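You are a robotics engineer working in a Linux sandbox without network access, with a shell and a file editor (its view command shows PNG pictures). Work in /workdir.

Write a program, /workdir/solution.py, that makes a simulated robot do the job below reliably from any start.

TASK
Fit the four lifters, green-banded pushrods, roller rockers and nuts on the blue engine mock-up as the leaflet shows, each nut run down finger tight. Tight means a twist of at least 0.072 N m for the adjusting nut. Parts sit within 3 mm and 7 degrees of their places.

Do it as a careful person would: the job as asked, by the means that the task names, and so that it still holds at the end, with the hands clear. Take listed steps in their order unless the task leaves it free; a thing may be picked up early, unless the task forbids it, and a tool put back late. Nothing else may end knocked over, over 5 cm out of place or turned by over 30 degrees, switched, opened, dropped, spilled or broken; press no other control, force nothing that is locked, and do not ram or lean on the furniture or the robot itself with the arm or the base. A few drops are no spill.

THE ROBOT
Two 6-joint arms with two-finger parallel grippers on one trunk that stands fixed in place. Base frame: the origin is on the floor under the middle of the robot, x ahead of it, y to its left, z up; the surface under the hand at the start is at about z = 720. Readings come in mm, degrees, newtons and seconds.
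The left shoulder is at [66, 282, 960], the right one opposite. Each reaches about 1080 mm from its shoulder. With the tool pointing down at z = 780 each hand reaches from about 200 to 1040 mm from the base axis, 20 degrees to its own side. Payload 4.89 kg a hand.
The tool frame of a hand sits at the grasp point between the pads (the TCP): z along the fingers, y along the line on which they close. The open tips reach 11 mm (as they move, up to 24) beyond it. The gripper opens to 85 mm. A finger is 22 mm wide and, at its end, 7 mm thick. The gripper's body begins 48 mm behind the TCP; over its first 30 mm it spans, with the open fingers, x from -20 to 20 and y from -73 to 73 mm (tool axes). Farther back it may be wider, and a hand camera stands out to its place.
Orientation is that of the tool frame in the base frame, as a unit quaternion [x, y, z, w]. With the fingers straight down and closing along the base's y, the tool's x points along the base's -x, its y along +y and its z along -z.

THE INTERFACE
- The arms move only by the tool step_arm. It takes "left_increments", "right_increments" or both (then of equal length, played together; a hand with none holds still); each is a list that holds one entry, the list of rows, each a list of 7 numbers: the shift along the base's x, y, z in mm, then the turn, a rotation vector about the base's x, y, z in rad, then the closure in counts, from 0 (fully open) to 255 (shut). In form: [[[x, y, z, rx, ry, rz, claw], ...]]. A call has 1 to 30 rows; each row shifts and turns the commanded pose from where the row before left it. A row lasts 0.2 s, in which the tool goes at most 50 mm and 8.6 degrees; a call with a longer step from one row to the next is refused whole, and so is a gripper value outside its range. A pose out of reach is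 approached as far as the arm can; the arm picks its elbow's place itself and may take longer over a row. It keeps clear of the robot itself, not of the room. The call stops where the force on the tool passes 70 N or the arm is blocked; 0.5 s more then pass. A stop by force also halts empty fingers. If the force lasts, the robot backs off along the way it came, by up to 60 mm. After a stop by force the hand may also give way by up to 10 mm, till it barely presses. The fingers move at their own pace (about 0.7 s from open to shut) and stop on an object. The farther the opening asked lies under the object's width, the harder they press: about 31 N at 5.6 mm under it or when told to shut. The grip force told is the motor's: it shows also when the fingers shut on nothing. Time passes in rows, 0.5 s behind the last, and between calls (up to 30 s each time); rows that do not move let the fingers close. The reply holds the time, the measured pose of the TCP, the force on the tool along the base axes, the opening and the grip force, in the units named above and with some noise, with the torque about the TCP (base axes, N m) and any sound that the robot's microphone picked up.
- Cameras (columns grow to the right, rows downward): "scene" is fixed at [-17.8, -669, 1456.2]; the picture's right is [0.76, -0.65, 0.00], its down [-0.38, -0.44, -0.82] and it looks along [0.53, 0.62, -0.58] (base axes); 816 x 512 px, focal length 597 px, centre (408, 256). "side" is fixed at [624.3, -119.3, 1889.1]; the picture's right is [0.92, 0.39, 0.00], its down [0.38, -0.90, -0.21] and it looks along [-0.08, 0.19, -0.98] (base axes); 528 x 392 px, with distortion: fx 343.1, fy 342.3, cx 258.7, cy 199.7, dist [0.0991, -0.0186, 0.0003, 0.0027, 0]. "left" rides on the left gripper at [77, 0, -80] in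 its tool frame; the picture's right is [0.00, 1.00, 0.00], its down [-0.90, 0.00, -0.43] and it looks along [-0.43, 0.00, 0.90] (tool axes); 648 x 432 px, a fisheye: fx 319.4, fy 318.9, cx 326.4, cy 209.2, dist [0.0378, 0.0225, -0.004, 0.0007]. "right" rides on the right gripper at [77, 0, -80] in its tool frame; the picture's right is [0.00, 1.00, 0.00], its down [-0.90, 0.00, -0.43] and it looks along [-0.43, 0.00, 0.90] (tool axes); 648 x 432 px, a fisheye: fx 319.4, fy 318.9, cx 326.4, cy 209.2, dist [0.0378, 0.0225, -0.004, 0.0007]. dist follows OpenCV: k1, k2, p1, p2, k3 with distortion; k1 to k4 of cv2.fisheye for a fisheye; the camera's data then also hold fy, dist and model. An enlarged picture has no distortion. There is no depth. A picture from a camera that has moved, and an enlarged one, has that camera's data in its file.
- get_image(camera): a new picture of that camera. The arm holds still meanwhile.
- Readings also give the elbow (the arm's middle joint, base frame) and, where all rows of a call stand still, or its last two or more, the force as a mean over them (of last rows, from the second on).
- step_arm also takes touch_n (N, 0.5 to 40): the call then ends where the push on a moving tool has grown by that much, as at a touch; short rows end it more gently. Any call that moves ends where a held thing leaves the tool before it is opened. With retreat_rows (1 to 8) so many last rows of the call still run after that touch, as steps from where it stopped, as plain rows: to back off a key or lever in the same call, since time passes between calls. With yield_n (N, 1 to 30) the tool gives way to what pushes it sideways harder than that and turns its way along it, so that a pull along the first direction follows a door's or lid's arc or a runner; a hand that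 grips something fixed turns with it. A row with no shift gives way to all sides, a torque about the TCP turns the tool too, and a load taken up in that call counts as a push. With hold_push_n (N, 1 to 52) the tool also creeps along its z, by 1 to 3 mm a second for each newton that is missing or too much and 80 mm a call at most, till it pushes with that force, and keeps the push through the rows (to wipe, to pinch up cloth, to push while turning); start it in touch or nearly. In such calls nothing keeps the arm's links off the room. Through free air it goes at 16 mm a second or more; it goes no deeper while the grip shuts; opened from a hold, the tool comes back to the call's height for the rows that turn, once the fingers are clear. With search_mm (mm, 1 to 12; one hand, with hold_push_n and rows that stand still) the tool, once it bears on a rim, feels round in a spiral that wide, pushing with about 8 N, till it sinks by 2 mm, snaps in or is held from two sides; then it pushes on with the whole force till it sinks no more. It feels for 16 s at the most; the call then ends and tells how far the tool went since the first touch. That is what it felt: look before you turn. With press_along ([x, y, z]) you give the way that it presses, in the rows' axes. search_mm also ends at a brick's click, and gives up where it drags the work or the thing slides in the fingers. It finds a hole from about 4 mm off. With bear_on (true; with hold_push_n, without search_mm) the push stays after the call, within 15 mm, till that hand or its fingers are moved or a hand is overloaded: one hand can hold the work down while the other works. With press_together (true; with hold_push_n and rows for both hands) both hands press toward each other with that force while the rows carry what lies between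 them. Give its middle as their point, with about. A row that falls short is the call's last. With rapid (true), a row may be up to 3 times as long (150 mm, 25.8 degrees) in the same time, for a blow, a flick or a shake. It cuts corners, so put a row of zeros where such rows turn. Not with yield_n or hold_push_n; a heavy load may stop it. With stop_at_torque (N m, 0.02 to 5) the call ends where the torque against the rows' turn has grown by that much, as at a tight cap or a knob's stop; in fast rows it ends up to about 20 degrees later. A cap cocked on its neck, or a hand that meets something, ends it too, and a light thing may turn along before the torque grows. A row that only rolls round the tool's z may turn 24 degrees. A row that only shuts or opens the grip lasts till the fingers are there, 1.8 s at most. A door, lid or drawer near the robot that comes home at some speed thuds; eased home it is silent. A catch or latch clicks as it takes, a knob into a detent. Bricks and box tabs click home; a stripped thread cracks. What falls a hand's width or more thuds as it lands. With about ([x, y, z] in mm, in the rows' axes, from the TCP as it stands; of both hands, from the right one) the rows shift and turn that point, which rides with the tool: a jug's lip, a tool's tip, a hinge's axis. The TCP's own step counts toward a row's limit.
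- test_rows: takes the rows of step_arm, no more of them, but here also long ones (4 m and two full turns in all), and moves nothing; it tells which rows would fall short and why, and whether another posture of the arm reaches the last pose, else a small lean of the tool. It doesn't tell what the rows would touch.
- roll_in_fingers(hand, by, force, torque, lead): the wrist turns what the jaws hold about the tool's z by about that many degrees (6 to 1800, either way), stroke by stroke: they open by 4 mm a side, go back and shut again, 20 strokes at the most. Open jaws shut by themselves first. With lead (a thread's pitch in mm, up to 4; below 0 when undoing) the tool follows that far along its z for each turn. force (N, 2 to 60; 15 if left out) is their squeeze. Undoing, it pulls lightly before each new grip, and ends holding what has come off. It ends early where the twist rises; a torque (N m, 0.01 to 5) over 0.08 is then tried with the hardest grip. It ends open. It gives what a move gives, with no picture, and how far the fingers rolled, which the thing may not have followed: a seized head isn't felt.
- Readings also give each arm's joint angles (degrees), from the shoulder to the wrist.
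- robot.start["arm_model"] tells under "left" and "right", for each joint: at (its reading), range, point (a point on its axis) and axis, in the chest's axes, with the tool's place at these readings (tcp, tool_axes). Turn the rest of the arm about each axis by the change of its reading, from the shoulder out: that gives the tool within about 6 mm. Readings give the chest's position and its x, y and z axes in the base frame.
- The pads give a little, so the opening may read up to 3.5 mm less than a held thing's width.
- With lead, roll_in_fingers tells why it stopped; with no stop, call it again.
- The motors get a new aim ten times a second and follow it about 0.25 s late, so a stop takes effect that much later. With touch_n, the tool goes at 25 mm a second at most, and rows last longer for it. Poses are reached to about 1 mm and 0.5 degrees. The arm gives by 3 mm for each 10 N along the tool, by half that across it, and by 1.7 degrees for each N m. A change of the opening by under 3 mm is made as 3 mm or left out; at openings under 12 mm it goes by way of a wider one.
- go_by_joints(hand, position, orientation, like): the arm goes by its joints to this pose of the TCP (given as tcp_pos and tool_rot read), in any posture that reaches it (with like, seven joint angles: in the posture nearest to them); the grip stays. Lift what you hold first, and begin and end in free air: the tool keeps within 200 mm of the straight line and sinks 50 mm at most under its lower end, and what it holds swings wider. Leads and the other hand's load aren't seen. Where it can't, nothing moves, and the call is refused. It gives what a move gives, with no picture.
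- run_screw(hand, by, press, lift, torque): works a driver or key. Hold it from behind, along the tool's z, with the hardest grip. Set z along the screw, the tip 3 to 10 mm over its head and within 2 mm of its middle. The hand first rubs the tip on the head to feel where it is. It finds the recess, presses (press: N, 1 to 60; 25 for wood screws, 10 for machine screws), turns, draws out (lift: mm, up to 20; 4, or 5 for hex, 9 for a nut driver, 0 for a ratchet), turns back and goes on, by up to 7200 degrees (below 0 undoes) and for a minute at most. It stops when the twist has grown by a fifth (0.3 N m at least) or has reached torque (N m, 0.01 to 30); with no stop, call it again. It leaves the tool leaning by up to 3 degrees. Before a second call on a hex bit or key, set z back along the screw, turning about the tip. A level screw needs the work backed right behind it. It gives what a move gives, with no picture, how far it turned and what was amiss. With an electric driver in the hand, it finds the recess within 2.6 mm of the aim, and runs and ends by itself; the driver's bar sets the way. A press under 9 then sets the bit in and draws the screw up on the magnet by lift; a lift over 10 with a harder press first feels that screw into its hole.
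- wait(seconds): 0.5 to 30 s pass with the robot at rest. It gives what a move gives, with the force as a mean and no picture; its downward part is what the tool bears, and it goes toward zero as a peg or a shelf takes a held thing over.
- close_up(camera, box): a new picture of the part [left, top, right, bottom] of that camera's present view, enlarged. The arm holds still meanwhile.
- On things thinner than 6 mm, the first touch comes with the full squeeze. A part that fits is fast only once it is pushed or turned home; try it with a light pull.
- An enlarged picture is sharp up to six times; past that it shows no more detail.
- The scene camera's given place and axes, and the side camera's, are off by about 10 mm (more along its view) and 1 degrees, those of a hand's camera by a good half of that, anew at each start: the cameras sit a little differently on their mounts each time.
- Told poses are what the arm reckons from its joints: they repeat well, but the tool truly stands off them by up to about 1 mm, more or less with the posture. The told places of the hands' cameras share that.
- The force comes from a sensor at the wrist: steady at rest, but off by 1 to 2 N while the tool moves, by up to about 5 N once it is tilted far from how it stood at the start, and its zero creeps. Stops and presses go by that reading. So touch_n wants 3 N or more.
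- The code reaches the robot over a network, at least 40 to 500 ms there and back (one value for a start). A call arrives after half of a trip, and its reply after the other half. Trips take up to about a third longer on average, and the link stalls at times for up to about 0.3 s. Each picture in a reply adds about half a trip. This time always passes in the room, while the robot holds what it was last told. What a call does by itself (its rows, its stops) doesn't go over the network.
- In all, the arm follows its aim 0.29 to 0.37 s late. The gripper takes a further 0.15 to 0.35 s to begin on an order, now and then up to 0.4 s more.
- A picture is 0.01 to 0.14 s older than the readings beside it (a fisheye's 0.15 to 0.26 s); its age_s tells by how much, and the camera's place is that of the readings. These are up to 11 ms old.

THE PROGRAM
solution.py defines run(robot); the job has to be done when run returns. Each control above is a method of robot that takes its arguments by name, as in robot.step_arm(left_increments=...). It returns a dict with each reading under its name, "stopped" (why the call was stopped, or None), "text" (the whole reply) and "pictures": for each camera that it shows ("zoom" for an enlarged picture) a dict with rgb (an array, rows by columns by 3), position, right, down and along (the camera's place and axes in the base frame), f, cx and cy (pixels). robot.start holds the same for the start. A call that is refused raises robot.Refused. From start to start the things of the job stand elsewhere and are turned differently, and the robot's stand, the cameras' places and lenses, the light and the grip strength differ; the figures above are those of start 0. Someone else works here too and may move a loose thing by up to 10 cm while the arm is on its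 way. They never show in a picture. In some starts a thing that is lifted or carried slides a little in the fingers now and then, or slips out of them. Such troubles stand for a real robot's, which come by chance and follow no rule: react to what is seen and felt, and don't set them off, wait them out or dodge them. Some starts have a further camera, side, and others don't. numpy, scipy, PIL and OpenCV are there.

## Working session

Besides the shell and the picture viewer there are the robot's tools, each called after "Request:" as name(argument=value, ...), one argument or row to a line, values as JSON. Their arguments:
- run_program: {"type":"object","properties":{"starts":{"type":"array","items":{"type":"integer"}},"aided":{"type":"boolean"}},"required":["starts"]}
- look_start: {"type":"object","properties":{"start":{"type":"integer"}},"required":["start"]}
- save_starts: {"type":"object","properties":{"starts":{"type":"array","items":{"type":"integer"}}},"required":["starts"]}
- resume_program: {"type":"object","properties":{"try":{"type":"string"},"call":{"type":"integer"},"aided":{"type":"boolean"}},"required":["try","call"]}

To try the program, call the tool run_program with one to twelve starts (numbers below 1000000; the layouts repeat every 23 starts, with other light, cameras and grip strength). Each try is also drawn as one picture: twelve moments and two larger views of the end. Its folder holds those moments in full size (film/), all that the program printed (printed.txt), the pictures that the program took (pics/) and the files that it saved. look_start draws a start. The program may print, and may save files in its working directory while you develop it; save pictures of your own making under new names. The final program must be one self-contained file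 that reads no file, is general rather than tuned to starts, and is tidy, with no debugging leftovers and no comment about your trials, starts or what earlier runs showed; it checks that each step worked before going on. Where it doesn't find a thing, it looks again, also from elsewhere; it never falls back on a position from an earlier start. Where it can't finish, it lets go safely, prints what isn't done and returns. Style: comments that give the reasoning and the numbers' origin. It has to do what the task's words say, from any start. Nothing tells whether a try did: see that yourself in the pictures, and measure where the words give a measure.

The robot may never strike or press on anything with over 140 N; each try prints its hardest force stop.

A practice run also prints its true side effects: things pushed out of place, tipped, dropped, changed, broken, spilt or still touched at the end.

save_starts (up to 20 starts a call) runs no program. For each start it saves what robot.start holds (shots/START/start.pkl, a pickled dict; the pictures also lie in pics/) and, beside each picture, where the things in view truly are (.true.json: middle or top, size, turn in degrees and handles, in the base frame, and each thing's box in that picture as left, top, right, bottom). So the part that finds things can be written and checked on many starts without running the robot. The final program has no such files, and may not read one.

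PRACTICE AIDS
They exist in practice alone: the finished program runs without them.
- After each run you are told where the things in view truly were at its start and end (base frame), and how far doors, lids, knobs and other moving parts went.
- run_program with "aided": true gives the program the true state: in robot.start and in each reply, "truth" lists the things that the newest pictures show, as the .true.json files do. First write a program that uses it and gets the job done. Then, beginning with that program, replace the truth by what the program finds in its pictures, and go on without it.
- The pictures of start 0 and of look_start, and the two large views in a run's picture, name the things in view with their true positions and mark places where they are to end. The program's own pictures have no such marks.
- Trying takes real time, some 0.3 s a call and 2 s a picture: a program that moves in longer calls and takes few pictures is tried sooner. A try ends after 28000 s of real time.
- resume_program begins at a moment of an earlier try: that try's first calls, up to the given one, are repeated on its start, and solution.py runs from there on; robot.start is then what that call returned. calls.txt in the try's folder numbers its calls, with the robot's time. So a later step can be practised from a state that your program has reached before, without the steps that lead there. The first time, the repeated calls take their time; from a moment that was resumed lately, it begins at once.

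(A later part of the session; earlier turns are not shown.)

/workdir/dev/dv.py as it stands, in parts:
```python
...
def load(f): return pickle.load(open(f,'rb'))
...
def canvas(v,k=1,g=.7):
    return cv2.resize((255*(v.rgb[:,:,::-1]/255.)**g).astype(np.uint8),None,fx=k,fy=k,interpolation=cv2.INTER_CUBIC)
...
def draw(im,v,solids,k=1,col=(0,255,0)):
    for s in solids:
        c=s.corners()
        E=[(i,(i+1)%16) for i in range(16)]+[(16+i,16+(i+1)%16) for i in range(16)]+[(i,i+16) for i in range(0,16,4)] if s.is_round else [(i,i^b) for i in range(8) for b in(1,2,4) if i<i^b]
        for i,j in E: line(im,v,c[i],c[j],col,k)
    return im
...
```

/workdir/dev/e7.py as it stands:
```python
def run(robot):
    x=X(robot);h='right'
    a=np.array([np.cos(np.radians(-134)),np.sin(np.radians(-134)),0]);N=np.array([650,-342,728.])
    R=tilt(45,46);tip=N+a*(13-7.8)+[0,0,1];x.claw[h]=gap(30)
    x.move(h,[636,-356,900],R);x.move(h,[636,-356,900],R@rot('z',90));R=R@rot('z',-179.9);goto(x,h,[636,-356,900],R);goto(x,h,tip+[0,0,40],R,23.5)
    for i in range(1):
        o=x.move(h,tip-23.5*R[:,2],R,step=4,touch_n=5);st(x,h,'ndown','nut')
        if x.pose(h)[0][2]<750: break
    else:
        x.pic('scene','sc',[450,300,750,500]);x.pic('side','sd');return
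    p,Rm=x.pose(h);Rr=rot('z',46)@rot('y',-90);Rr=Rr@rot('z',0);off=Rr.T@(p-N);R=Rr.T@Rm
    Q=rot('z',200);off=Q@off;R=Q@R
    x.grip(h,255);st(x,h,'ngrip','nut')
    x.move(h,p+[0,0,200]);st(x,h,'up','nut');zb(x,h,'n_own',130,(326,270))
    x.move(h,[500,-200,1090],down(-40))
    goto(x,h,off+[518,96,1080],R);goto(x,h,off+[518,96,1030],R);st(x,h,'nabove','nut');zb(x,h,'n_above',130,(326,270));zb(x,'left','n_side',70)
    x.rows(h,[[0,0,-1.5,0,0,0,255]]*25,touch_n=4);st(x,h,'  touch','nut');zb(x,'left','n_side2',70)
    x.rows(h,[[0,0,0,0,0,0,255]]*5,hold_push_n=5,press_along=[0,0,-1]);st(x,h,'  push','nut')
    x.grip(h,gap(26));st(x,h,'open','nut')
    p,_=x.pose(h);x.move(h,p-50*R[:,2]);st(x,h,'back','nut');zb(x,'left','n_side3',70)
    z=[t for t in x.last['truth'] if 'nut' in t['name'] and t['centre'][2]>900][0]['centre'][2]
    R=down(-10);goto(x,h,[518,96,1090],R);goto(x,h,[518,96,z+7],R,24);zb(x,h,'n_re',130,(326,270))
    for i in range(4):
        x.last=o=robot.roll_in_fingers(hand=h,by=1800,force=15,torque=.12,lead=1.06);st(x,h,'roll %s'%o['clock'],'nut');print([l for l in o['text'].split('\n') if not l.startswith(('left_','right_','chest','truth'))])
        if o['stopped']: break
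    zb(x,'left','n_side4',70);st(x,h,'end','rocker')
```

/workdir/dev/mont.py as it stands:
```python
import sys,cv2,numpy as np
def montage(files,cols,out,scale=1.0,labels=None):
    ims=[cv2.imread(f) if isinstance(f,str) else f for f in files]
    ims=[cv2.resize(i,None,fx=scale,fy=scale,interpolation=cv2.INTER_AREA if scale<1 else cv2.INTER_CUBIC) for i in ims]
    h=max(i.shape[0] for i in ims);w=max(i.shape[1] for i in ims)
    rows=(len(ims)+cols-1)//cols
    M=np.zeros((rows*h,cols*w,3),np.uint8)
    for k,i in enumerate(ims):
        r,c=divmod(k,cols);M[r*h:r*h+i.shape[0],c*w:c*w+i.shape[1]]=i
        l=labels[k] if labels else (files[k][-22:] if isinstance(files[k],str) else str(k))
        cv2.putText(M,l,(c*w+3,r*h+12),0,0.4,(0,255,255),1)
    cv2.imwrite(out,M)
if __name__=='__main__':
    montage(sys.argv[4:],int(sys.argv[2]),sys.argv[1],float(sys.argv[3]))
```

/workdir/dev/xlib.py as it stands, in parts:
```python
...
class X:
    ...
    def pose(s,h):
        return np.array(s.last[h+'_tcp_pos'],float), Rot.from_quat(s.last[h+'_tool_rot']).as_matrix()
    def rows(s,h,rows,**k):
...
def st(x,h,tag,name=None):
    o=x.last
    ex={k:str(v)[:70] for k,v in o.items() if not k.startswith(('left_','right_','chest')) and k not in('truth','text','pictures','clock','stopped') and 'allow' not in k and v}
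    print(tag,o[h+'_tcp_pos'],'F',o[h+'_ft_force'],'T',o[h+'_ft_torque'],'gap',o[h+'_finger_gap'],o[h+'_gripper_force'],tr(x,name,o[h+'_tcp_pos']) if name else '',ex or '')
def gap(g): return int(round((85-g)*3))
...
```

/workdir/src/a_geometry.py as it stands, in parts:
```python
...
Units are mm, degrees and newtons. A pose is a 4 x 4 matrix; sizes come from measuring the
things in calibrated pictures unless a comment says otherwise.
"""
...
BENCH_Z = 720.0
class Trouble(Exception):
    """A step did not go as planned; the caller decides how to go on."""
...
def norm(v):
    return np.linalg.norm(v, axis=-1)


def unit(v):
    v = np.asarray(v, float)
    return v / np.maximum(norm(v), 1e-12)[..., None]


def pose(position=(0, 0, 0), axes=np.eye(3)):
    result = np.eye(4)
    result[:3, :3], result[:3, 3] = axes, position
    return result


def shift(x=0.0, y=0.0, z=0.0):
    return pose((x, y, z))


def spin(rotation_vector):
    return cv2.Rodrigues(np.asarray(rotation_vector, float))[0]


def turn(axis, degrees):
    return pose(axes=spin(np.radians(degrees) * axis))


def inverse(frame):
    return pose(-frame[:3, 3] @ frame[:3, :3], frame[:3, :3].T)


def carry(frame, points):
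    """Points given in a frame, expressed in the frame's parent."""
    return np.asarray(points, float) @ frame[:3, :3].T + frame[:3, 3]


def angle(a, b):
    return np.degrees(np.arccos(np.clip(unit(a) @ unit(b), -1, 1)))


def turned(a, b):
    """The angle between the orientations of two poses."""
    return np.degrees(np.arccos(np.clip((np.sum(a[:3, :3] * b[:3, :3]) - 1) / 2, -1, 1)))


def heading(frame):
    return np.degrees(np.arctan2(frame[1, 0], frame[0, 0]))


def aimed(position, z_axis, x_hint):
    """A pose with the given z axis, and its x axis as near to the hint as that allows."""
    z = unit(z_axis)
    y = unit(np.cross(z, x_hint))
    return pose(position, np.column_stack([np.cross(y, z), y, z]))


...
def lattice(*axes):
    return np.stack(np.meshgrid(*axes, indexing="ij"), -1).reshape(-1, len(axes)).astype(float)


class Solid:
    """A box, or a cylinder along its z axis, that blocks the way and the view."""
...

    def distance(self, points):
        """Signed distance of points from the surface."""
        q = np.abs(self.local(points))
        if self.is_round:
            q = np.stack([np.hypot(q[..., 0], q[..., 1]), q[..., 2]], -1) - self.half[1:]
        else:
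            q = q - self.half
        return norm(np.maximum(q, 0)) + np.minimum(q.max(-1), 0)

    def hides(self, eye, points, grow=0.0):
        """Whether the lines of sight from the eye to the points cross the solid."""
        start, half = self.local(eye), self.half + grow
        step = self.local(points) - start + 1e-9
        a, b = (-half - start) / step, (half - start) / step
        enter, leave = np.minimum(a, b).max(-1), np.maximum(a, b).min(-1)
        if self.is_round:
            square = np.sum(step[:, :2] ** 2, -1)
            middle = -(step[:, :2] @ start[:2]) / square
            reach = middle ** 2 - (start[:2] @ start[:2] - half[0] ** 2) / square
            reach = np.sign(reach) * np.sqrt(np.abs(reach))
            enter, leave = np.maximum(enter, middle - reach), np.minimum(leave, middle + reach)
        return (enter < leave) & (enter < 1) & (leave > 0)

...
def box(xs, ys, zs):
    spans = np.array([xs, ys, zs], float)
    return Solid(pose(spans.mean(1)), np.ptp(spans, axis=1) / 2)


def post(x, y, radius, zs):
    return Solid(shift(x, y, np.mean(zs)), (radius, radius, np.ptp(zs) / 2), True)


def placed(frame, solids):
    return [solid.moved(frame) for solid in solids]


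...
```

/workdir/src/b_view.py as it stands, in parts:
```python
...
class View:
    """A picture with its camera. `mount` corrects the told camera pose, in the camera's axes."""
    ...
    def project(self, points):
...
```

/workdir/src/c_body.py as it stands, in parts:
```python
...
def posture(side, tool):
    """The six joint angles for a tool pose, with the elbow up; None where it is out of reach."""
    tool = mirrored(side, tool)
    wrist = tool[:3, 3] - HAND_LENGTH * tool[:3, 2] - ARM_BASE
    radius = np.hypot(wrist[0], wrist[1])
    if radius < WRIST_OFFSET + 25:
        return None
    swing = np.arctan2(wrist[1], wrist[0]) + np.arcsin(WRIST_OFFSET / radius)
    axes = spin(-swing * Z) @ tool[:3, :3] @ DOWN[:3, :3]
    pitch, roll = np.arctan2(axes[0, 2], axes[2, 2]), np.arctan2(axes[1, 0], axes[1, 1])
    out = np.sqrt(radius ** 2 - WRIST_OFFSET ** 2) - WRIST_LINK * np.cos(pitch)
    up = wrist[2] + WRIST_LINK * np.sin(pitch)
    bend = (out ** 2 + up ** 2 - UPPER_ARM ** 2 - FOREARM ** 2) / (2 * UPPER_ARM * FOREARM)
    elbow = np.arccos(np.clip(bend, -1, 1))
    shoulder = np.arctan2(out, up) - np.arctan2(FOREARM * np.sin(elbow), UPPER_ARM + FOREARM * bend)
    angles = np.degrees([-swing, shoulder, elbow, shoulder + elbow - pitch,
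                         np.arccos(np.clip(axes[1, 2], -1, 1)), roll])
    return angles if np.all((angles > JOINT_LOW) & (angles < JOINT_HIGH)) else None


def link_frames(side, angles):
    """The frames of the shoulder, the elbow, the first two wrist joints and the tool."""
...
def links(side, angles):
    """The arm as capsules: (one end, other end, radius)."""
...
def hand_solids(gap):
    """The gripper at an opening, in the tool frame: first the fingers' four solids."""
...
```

View /workdir/tmp/m.png

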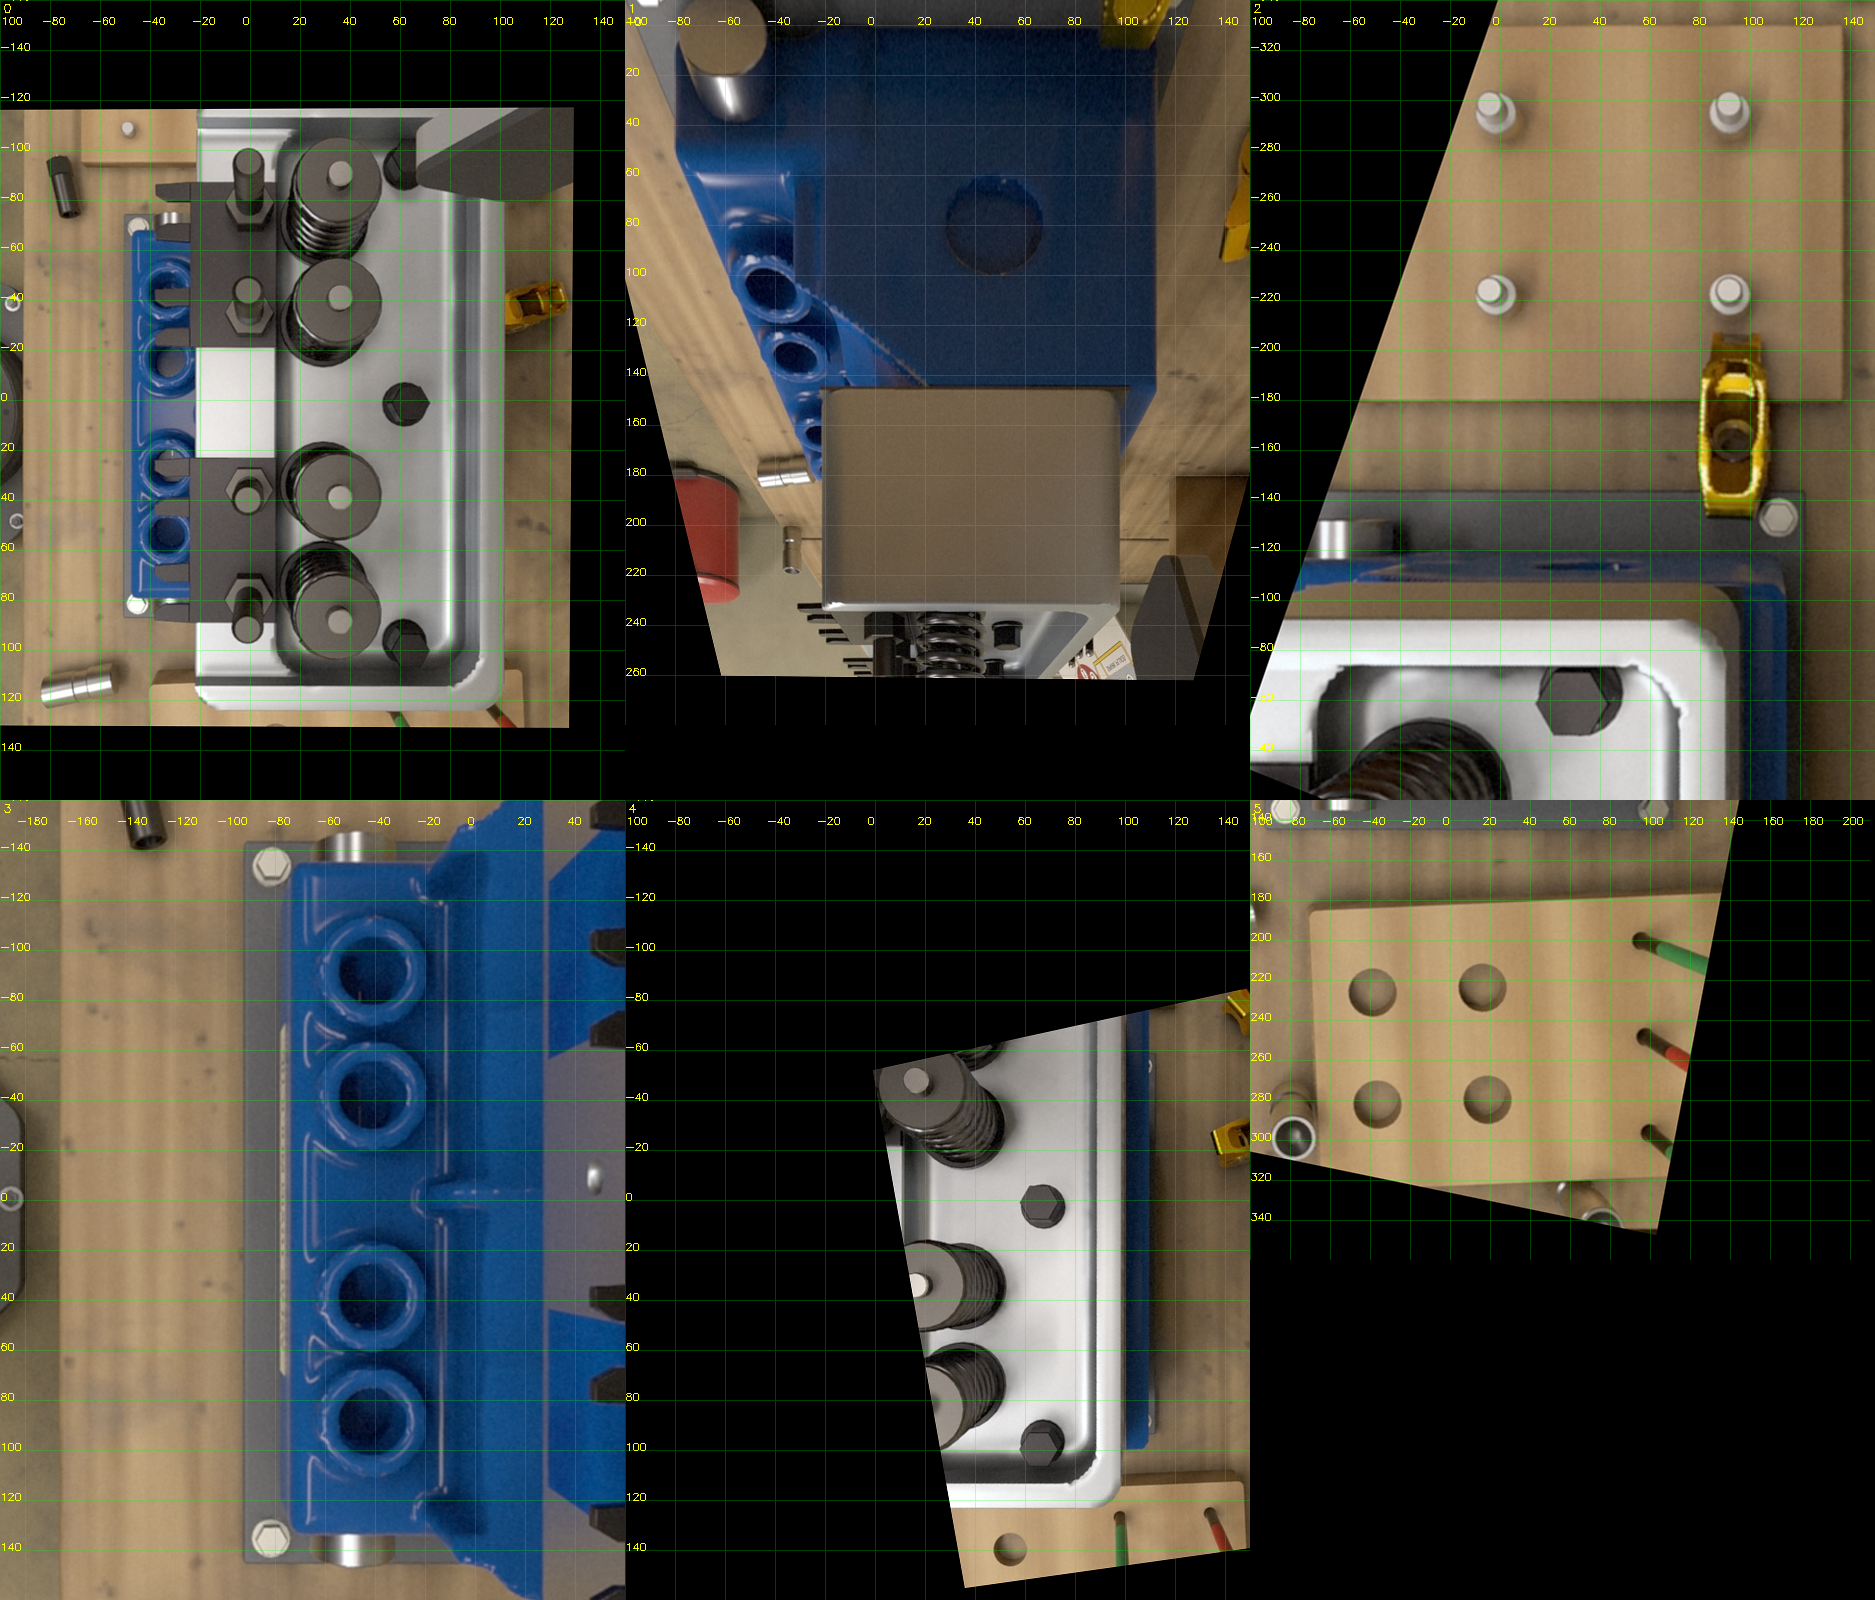

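```bash
cd /workdir; cat > src/d_scene.py <<'E'


# ---------------------------------------------------------------------------------- the bench

# The engine's frame lies on the bench under the middle of the row of studs; x runs from the
# lifter bores to the valves. Each station has a bore, a guide fork, a stud and a valve.
STATIONS = (76.0, 34.0, -34.0, -76.0)
BORE_X, BORE_TOP, VALVE_X, STUD_TOP = -53.0, 73.5, 30.8, 274.0
BLUE_BLOCK = [box((-80, -20), (-120, 120), (8, 66)), box((-23, 112), (-120, 120), (8, 150))]
HEAD = box((-22, 100), (-122, 122), (150, 224))
BASE_PLATE = box((-92, 122), (-144, 144), (0, 8))
CAMSHAFT = Solid(shift(BORE_X, 0, 31) @ turn(X, 90), (15, 15, 133), True)
ENGINE = [BASE_PLATE, HEAD, CAMSHAFT, *BLUE_BLOCK]
ENGINE += [post(x, y, 7.5, (8, 14)) for x in (-82, 112) for y in (-134, 134)]
ENGINE += [box((-38, 10), (y - 33, y + 33), (222, 226)) for y in (-55, 55)]
ENGINE += [solid for y in STATIONS for solid in (post(BORE_X, y, 19, (60, BORE_TOP)),
                                                 post(0, y, 4.8, (225, STUD_TOP)),
                                                 post(VALVE_X, y, 15, (215, 259)),
                                                 post(VALVE_X, y, 4, (259, 264)))]
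BENCH = box((-172, 530), (-1500, 1500), (-60, 0))


def leaflet(x, ys, z, length):
    """A leaflet that leans back by 27 degrees, with the stand behind it."""
    return box((0, 120), ys, (0, length)).moved(shift(x, 0, z) @ turn(Y, 27))


FURNITURE = [box((500, 900), (-1500, 1500), (0, 1500)),
             box((215, 500), (-255, 255), (0, 190)), leaflet(235, (-225, 225), 187, 305),
             leaflet(225, (-950, -415), 0, 370), leaflet(225, (490, 1500), 0, 370),
             box((-110, 190), (-600, -400), (0, 60)), box((-110, 190), (-950, -580), (0, 130)),
             box((-140, 160), (430, 700), (0, 80)), box((-140, 200), (650, 1500), (0, 250)),
             box((-90, 220), (150, 360), (0, 50)), box((60, 220), (150, 360), (0, 185))]
E
cat > src/e_arm.py <<'E'


# ------------------------------------------------------------------------------------- moving

class Room:
    """The solids to keep clear of, stacked so that many distances are had at once."""

    def __init__(self, solids):
        self.solids = solids
        frames = np.array([solid.frame for solid in solids])
        self.origins, self.axes = frames[:, None, :3, 3], frames[:, :3, :3]
        self.half = np.array([solid.half for solid in solids])[:, None]
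        self.is_round = np.array([solid.is_round for solid in solids])

    def distances(self, points, which=slice(None)):
        """Signed distances: a row for each solid, a column for each point."""
        q, is_round = np.abs((points - self.origins[which]) @ self.axes[which]), self.is_round[which]
        q[is_round, :, 0], q[is_round, :, 1] = np.hypot(q[is_round, :, 0], q[is_round, :, 1]), 0
        x, y, z = np.moveaxis(q - self.half[which], -1, 0)
        outside = np.sqrt(np.maximum(x, 0) ** 2 + np.maximum(y, 0) ** 2 + np.maximum(z, 0) ** 2)
        return outside + np.minimum(np.maximum(np.maximum(x, y), z), 0)

    def clearance(self, cloud, frame=np.eye(4), enough=70.0):
        """The least distance of a cloud from the solids; clusters far from them are skipped."""
        rough = self.distances(carry(frame, cloud.middles))
        near = rough - cloud.reaches < min(enough, rough.min())
        if not near.any():
            return enough
        chosen = near.any(0)[cloud.cluster]
        fine = self.distances(carry(frame, cloud.points[chosen]), near.any(1))
        return min(enough, (fine - cloud.radii[chosen]).min())


class Cloud:
    """A moving body as clusters of balls, given as pairs (middle points, radius)."""

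    def __init__(self, clusters):
        self.points = np.vstack([points for points, _ in clusters])
        self.cluster = np.repeat(np.arange(len(clusters)), [len(points) for points, _ in clusters])
        self.radii = np.array([radius for _, radius in clusters], float)[self.cluster]
        self.middles = np.array([points.mean(0) for points, _ in clusters])
        self.reaches = np.array([norm(points - points.mean(0)).max() + radius
                                 for points, radius in clusters])


def hand_cloud(gap, load=()):
    """The hand with what it holds. Behind the fingers the model is coarse and gets 3 mm more."""
    solids = hand_solids(gap)
    return Cloud([(solid.surface(6), 0) for solid in [*solids[:4], *load]]
                 + [(solid.surface(12), 3) for solid in solids[4:]])


def capsules(spans):
    return [Solid(aimed((a + b) / 2, b - a, (0.3, 0.5, 0.7)), (r, r, norm(b - a) / 2 + r), True)
            for a, b, r in spans]


def between(a, b, share):
    """The pose at a share of the straight way from a to b."""
    swing = Rotation.from_matrix(b[:3, :3] @ a[:3, :3].T).as_rotvec()
    return pose(a[:3, 3] + share * (b - a)[:3, 3], spin(share * swing) @ a[:3, :3])


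class Planner:
    """Finds free ways for one arm, with one opening and load, through one room."""

    MARGIN = 10.0  # kept on the way, as the arm lags behind its aim and rounds corners
    LEVERS = np.array([11, 11, 8, 5, 4, 2])  # about how many mm a degree of each joint moves

    def __init__(self, side, room, gap, load=()):
        self.side, self.room, self.hand = side, room, hand_cloud(gap, load)
        self.random = np.random.default_rng(0)

    def tool(self, angles):
        return link_frames(self.side, angles)[-1]

    def clearance(self, tool, enough=70.0):
        angles = posture(self.side, tool)
        if angles is None:
            return -np.inf
        least = self.room.clearance(self.hand, tool, enough)
        if least < -5:
            return least
        spans = links(self.side, angles)
        arm = Cloud([(np.linspace(a, b, int(norm(b - a) / 30) + 2), r + 8) for a, b, r in spans[1:]])
        return min(least, self.room.clearance(arm, enough=enough),
                   Room(capsules(spans[:3])).clearance(self.hand, tool, enough + 15) - 15)

    def is_free(self, a, b, ends):
        """Whether the way between two postures keeps the margin, which shrinks near the ends."""
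        count = int(norm((b - a) * self.LEVERS) / 10) + 2
        for angles in self.random.permutation(np.linspace(a, b, count + 1)[1:]):
            needed = min(self.MARGIN, *(had - 0.7 + 0.04 * norm((angles - end) * self.LEVERS)
                                        for end, had in ends))
            if self.clearance(self.tool(angles), self.MARGIN) < needed:
                return False
        return True

    def route(self, start, goal, tries=500):
        """Postures that lead from one tool pose to another, or None.

        A tree of free moves grows from either end, mostly upward, until the two can be joined.
        """
        roots = [posture(self.side, tool) for tool in (start, goal)]
        if any(root is None for root in roots):
            return None
        ends = [(root, self.clearance(tool)) for root, tool in zip(roots, (start, goal))]
        if self.is_free(*roots, ends):
            return roots
        trees = [[[root]] for root in roots]
        for attempt in range(tries):
            mine, other = trees[attempt % 2], trees[1 - attempt % 2]
            branch = mine[-1 if attempt < 10 else self.random.integers(len(mine))]
            tool = self.tool(branch[-1])
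            if attempt < 10:
                tool = shift(z=70) @ tool
            else:
                size = self.random.choice([0.15, 0.4, 1.0])
                way = self.random.normal(0, 40, 3) + self.random.random(2) @ [90 * Z, -90 * tool[:3, 2]]
                swing = self.random.normal(0, 0.25, 3) + self.random.normal(0, 0.6) * tool[:3, 2]
                tool = pose(tool[:3, 3] + size * way, spin(size * swing) @ tool[:3, :3])
            angles = posture(self.side, tool)
            if angles is None or not self.is_free(branch[-1], angles, ends):
                continue
            mine.append(branch + [angles])
            highest = max(other, key=lambda way: self.tool(way[-1])[2, 3])
            nearest = min(other, key=lambda way: norm((way[-1] - angles) * self.LEVERS))
            for rest in [nearest] + [highest] * (highest is not nearest):
                if self.is_free(angles, rest[-1], ends):
                    way = mine[-1] + rest[::-1]
                    return self.shortened(way[::-1] if attempt % 2 else way, ends)
        return None

    def shortened(self, way, ends):
        result, i = [way[0]], 0
        while i < len(way) - 1:
            i = next(j for j in range(len(way) - 1, i, -1)
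                     if j == i + 1 or self.is_free(way[i], way[j], ends))
            result.append(way[i])
        return result

    def paced(self, way):
        """A tool pose for each row along the way: the less room there is, the shorter the row."""
        poses = [self.tool(way[0])]
        for a, b in zip(way, way[1:]):
            share = 0.0
            while share < 1:
                stride = np.clip(5 + 0.55 * self.clearance(poses[-1]), 6, 42)
                ahead = self.tool(a + (share + 0.001) * (b - a))
                moved, swung = norm((ahead - poses[-1])[:3, 3]), turned(ahead, poses[-1])
                rows = max((moved + 1.5 * swung) / stride, swung / 7.8, 1e-6)
                share = min(1.0, share + 0.001 / rows)
                poses.append(self.tool(a + share * (b - a)))
        return poses[1:]


class Arm:
    """One arm with its gripper and camera."""

    def __init__(self, robot, side):
        self.robot, self.side, self.reply = robot, side, robot.start
        self.mount = np.eye(4)  # how the camera truly sits, against where it is told to be
        self.aim = self.tool  # the commanded pose, from which rows count
        self.closure = 0

    def reading(self, name):
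        return self.reply[f"{self.side}_{name}"]

    @property
    def tool(self):
        return pose(self.reading("tcp_pos"), Rotation.from_quat(self.reading("tool_rot")).as_matrix())

    @property
    def gap(self):
        return self.reading("finger_gap")

    def solids(self):
        angles = np.delete(self.reading("joint angles"), 2)
        spans = [(a, b, r + 15) for a, b, r in links(self.side, angles)]
        return capsules(spans) + [post(0, 0, 115, (-200, 40)).moved(self.tool)]

    def follow(self, poses, **options):
        """Plays a row for each pose. Gives why the robot stopped early, or None."""
        for first in range(0, len(poses), 30):
            rows = []
            for target in poses[first:first + 30]:
                swing = Rotation.from_matrix(target[:3, :3] @ self.aim[:3, :3].T).as_rotvec()
                rows.append([*(target - self.aim)[:3, 3].tolist(), *swing.tolist(), self.closure])
                self.aim = target
            self.reply = self.robot.step_arm(**{f"{self.side}_increments": [rows]}, **options)
            stopped = self.reply["stopped"]
            if any("out of reach" in key for key in self.reply):
                stopped = "out of reach"
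            if stopped or "hold_push_n" in options:
                self.aim = self.tool
                return stopped
        return None

    def go(self, planner, way):
        poses = planner.paced(way)
        stopped = self.follow(poses + poses[-1:] * 2)  # two still rows let the arm settle
        if stopped:
            raise Trouble(f"the {self.side} arm stopped on its way: {stopped}")

    def set_gap(self, gap):
        self.closure = int(np.clip(round(3 * (85 - gap)), 0, 255))
        self.follow([self.aim])

    def picture(self, point, width):
        """An enlarged picture that shows so many mm around a point."""
        camera = self.robot.start["pictures"][self.side]
        q = carry(inverse(self.tool @ HAND_CAMERA @ self.mount), point)
        middle = (camera["cx"], camera["cy"]) + camera["f"] * unit(q[:2]) * np.radians(angle(q, Z))
        half = np.clip(camera["f"] * np.arctan(width / 2 / norm(q)), 50, 200)
        middle = np.clip(middle, half, np.array(camera["rgb"].shape[1::-1]) - half)
        corners = [int(value) for value in (*(middle - half), *(middle + half))]
        view = View(self.robot.close_up(camera=self.side, box=corners)["pictures"]["zoom"], self.mount)
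        view.fingers = placed(self.tool, hand_solids(self.gap)[:8])
        return view
E
python - <<'E'
s=open('/workdir/src/a_geometry.py').read()
a=s.index("    def distance(self, points):");b=s.index("    def hides(")
s=s[:a]+'''    def surface(self, spacing):
        """Points all over the surface, about that far apart."""
        steps = [np.linspace(-1, 1, int(np.ceil(2 * half / spacing)) + 1) for half in self.half]
        points = lattice(*steps)
        points = points[np.abs(points).max(1) == 1]
        if self.is_round:
            points[:, :2] = unit(points[:, :2]) * np.abs(points[:, :2]).max(1, keepdims=True)
        return carry(self.frame, points * self.half)

'''+s[b:]
open('/workdir/src/a_geometry.py','w').write(s)
E
cat > src/f_coarse.py <<'E'


# ---------------------------------------------------------------------------- finding the engine

def on_bench(x, y, yaw):
    return shift(x, y, BENCH_Z) @ turn(Z, yaw)


def find_blue_engine(views):
    """The engine's frame to about 20 mm and 10 degrees: where its block covers the most blue."""
    maps = []
    for view in views:
        r, g, b = np.moveaxis(cv2.blur(view.rgb, (3, 3))[::3, ::3].astype(np.float32), -1, 0)
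        # A miss counts little, as an arm may be in the way.
        maps.append(np.where((b > 1.6 * r + 5) & (b > 1.25 * g), 1, -0.4).astype(np.float32))
    corners = np.array([solid.corners() for solid in (*BLUE_BLOCK, HEAD)])

    def blue_area(place):
        frame, total = on_bench(*place), 0.0
        for view, blue in zip(views, maps):
            painted = np.zeros(blue.shape, np.float32)
            outlines = np.clip(view.project(carry(frame, corners)) / 3, -999, 999)
            for outline, colour in zip(np.int32(16 * outlines), (1, 1, 0)):
                cv2.fillConvexPoly(painted, cv2.convexHull(outline), colour, shift=4)
            total += np.vdot(painted, blue) * (3 * norm(frame[:3, 3] - view.eye) / view.focal[0]) ** 2
        return total

    places = lattice(np.arange(300, 950, 40), np.arange(-700, 700, 40), np.arange(-80, 81, 40))
    best = sorted(places, key=blue_area)[-4:]
    for size in (16, 8, 4):
        best = [max(place + size * lattice(*[np.arange(-2, 3)] * 3), key=blue_area) for place in best]
    place = max(best, key=blue_area)
    return on_bench(*place), blue_area(place)
E
cat > tmp/t.py <<'E'
exec(open('dev/dv.py').read())
ims=[]
for i in range(23):
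    s=load(f'shots/{i}/start.pkl');V={k:View(p) for k,p in s['pictures'].items()}
    t=time.time();E,a=find_blue_engine([V[k] for k in('scene','left','right')]);t=time.time()-t
    E2,a2=find_blue_engine(list(V.values()))
    print(i,E[:2,3],round(heading(E)),round(a),'|',E2[:2,3],round(heading(E2)),round(a2),round(t,1),flush=True)
    ims.append(draw(canvas(V['scene']),V['scene'],placed(E2,BLUE_BLOCK+[HEAD,box((238,440),(-232,232),(169,187)),box((-88,172),(-570,-420),(0,18)),box((-121,135),(-328,-180),(0,12))])))
montage(ims[:12],3,'tmp/m.png',.8);montage(ims[12:],3,'tmp/m2.png',.8)
E
python tmp/t.py
```

```text
0 [520.  20.] 0 77727 | [520.  20.] 0 78838 0.7
1 [ 572. -232.] 4 60944 | [ 580. -228.] 0 79431 0.7
2 [520.  16.] 0 43070 | [520.  16.] 0 64937 0.7
3 [576.  68.] 0 62932 | [580.  68.] 0 83728 0.6
4 [524.  24.] 0 74862 | [528.  24.] 0 97272 0.7
5 [ 572. -128.] 0 71827 | [ 568. -128.] 0 86359 0.7
6 [ 564. -240.] 0 71673 | [ 572. -228.] -4 84933 0.7
7 [ 680. -136.] 0 59469 | [ 676. -132.] 0 75539 0.7
8 [620. -48.] 0 58927 | [624. -40.] 0 76416 0.7
9 [708.  32.] 44 78405 | [708.  40.] 48 91239 0.7
10 [ 572. -224.] 0 70924 | [ 576. -224.] 0 84003 0.7
11 [524. 124.] 0 49341 | [524. 124.] 0 68855 0.7
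12 [568. -36.] 0 63362 | [584. -36.] -4 77507 0.8
13 [ 672. -436.] 0 87956 | [ 676. -440.] 0 102941 0.7
14 [572.  72.] 0 80156 | [572.  72.] 0 101307 0.7
15 [ 624. -180.] 0 78178 | [ 616. -184.] 0 80130 0.7
16 [576. -28.] 0 79008 | [576. -28.] 0 76389 0.7
17 [ 520. -176.] 0 67644 | [ 520. -176.] 0 84502 0.8
18 [568. 176.] 0 66308 | [568. 176.] 0 91496 0.7
19 [516.  20.] 0 70627 | [516.  16.] 0 93400 0.7
20 [ 524. -280.] 0 71762 | [ 524. -280.] 0 87267 0.7
21 [624.  20.] 0 67556 | [628.  20.] 0 84734 0.7
22 [520.  16.] 0 64421 | [516.  16.] 0 86955 0.7
```

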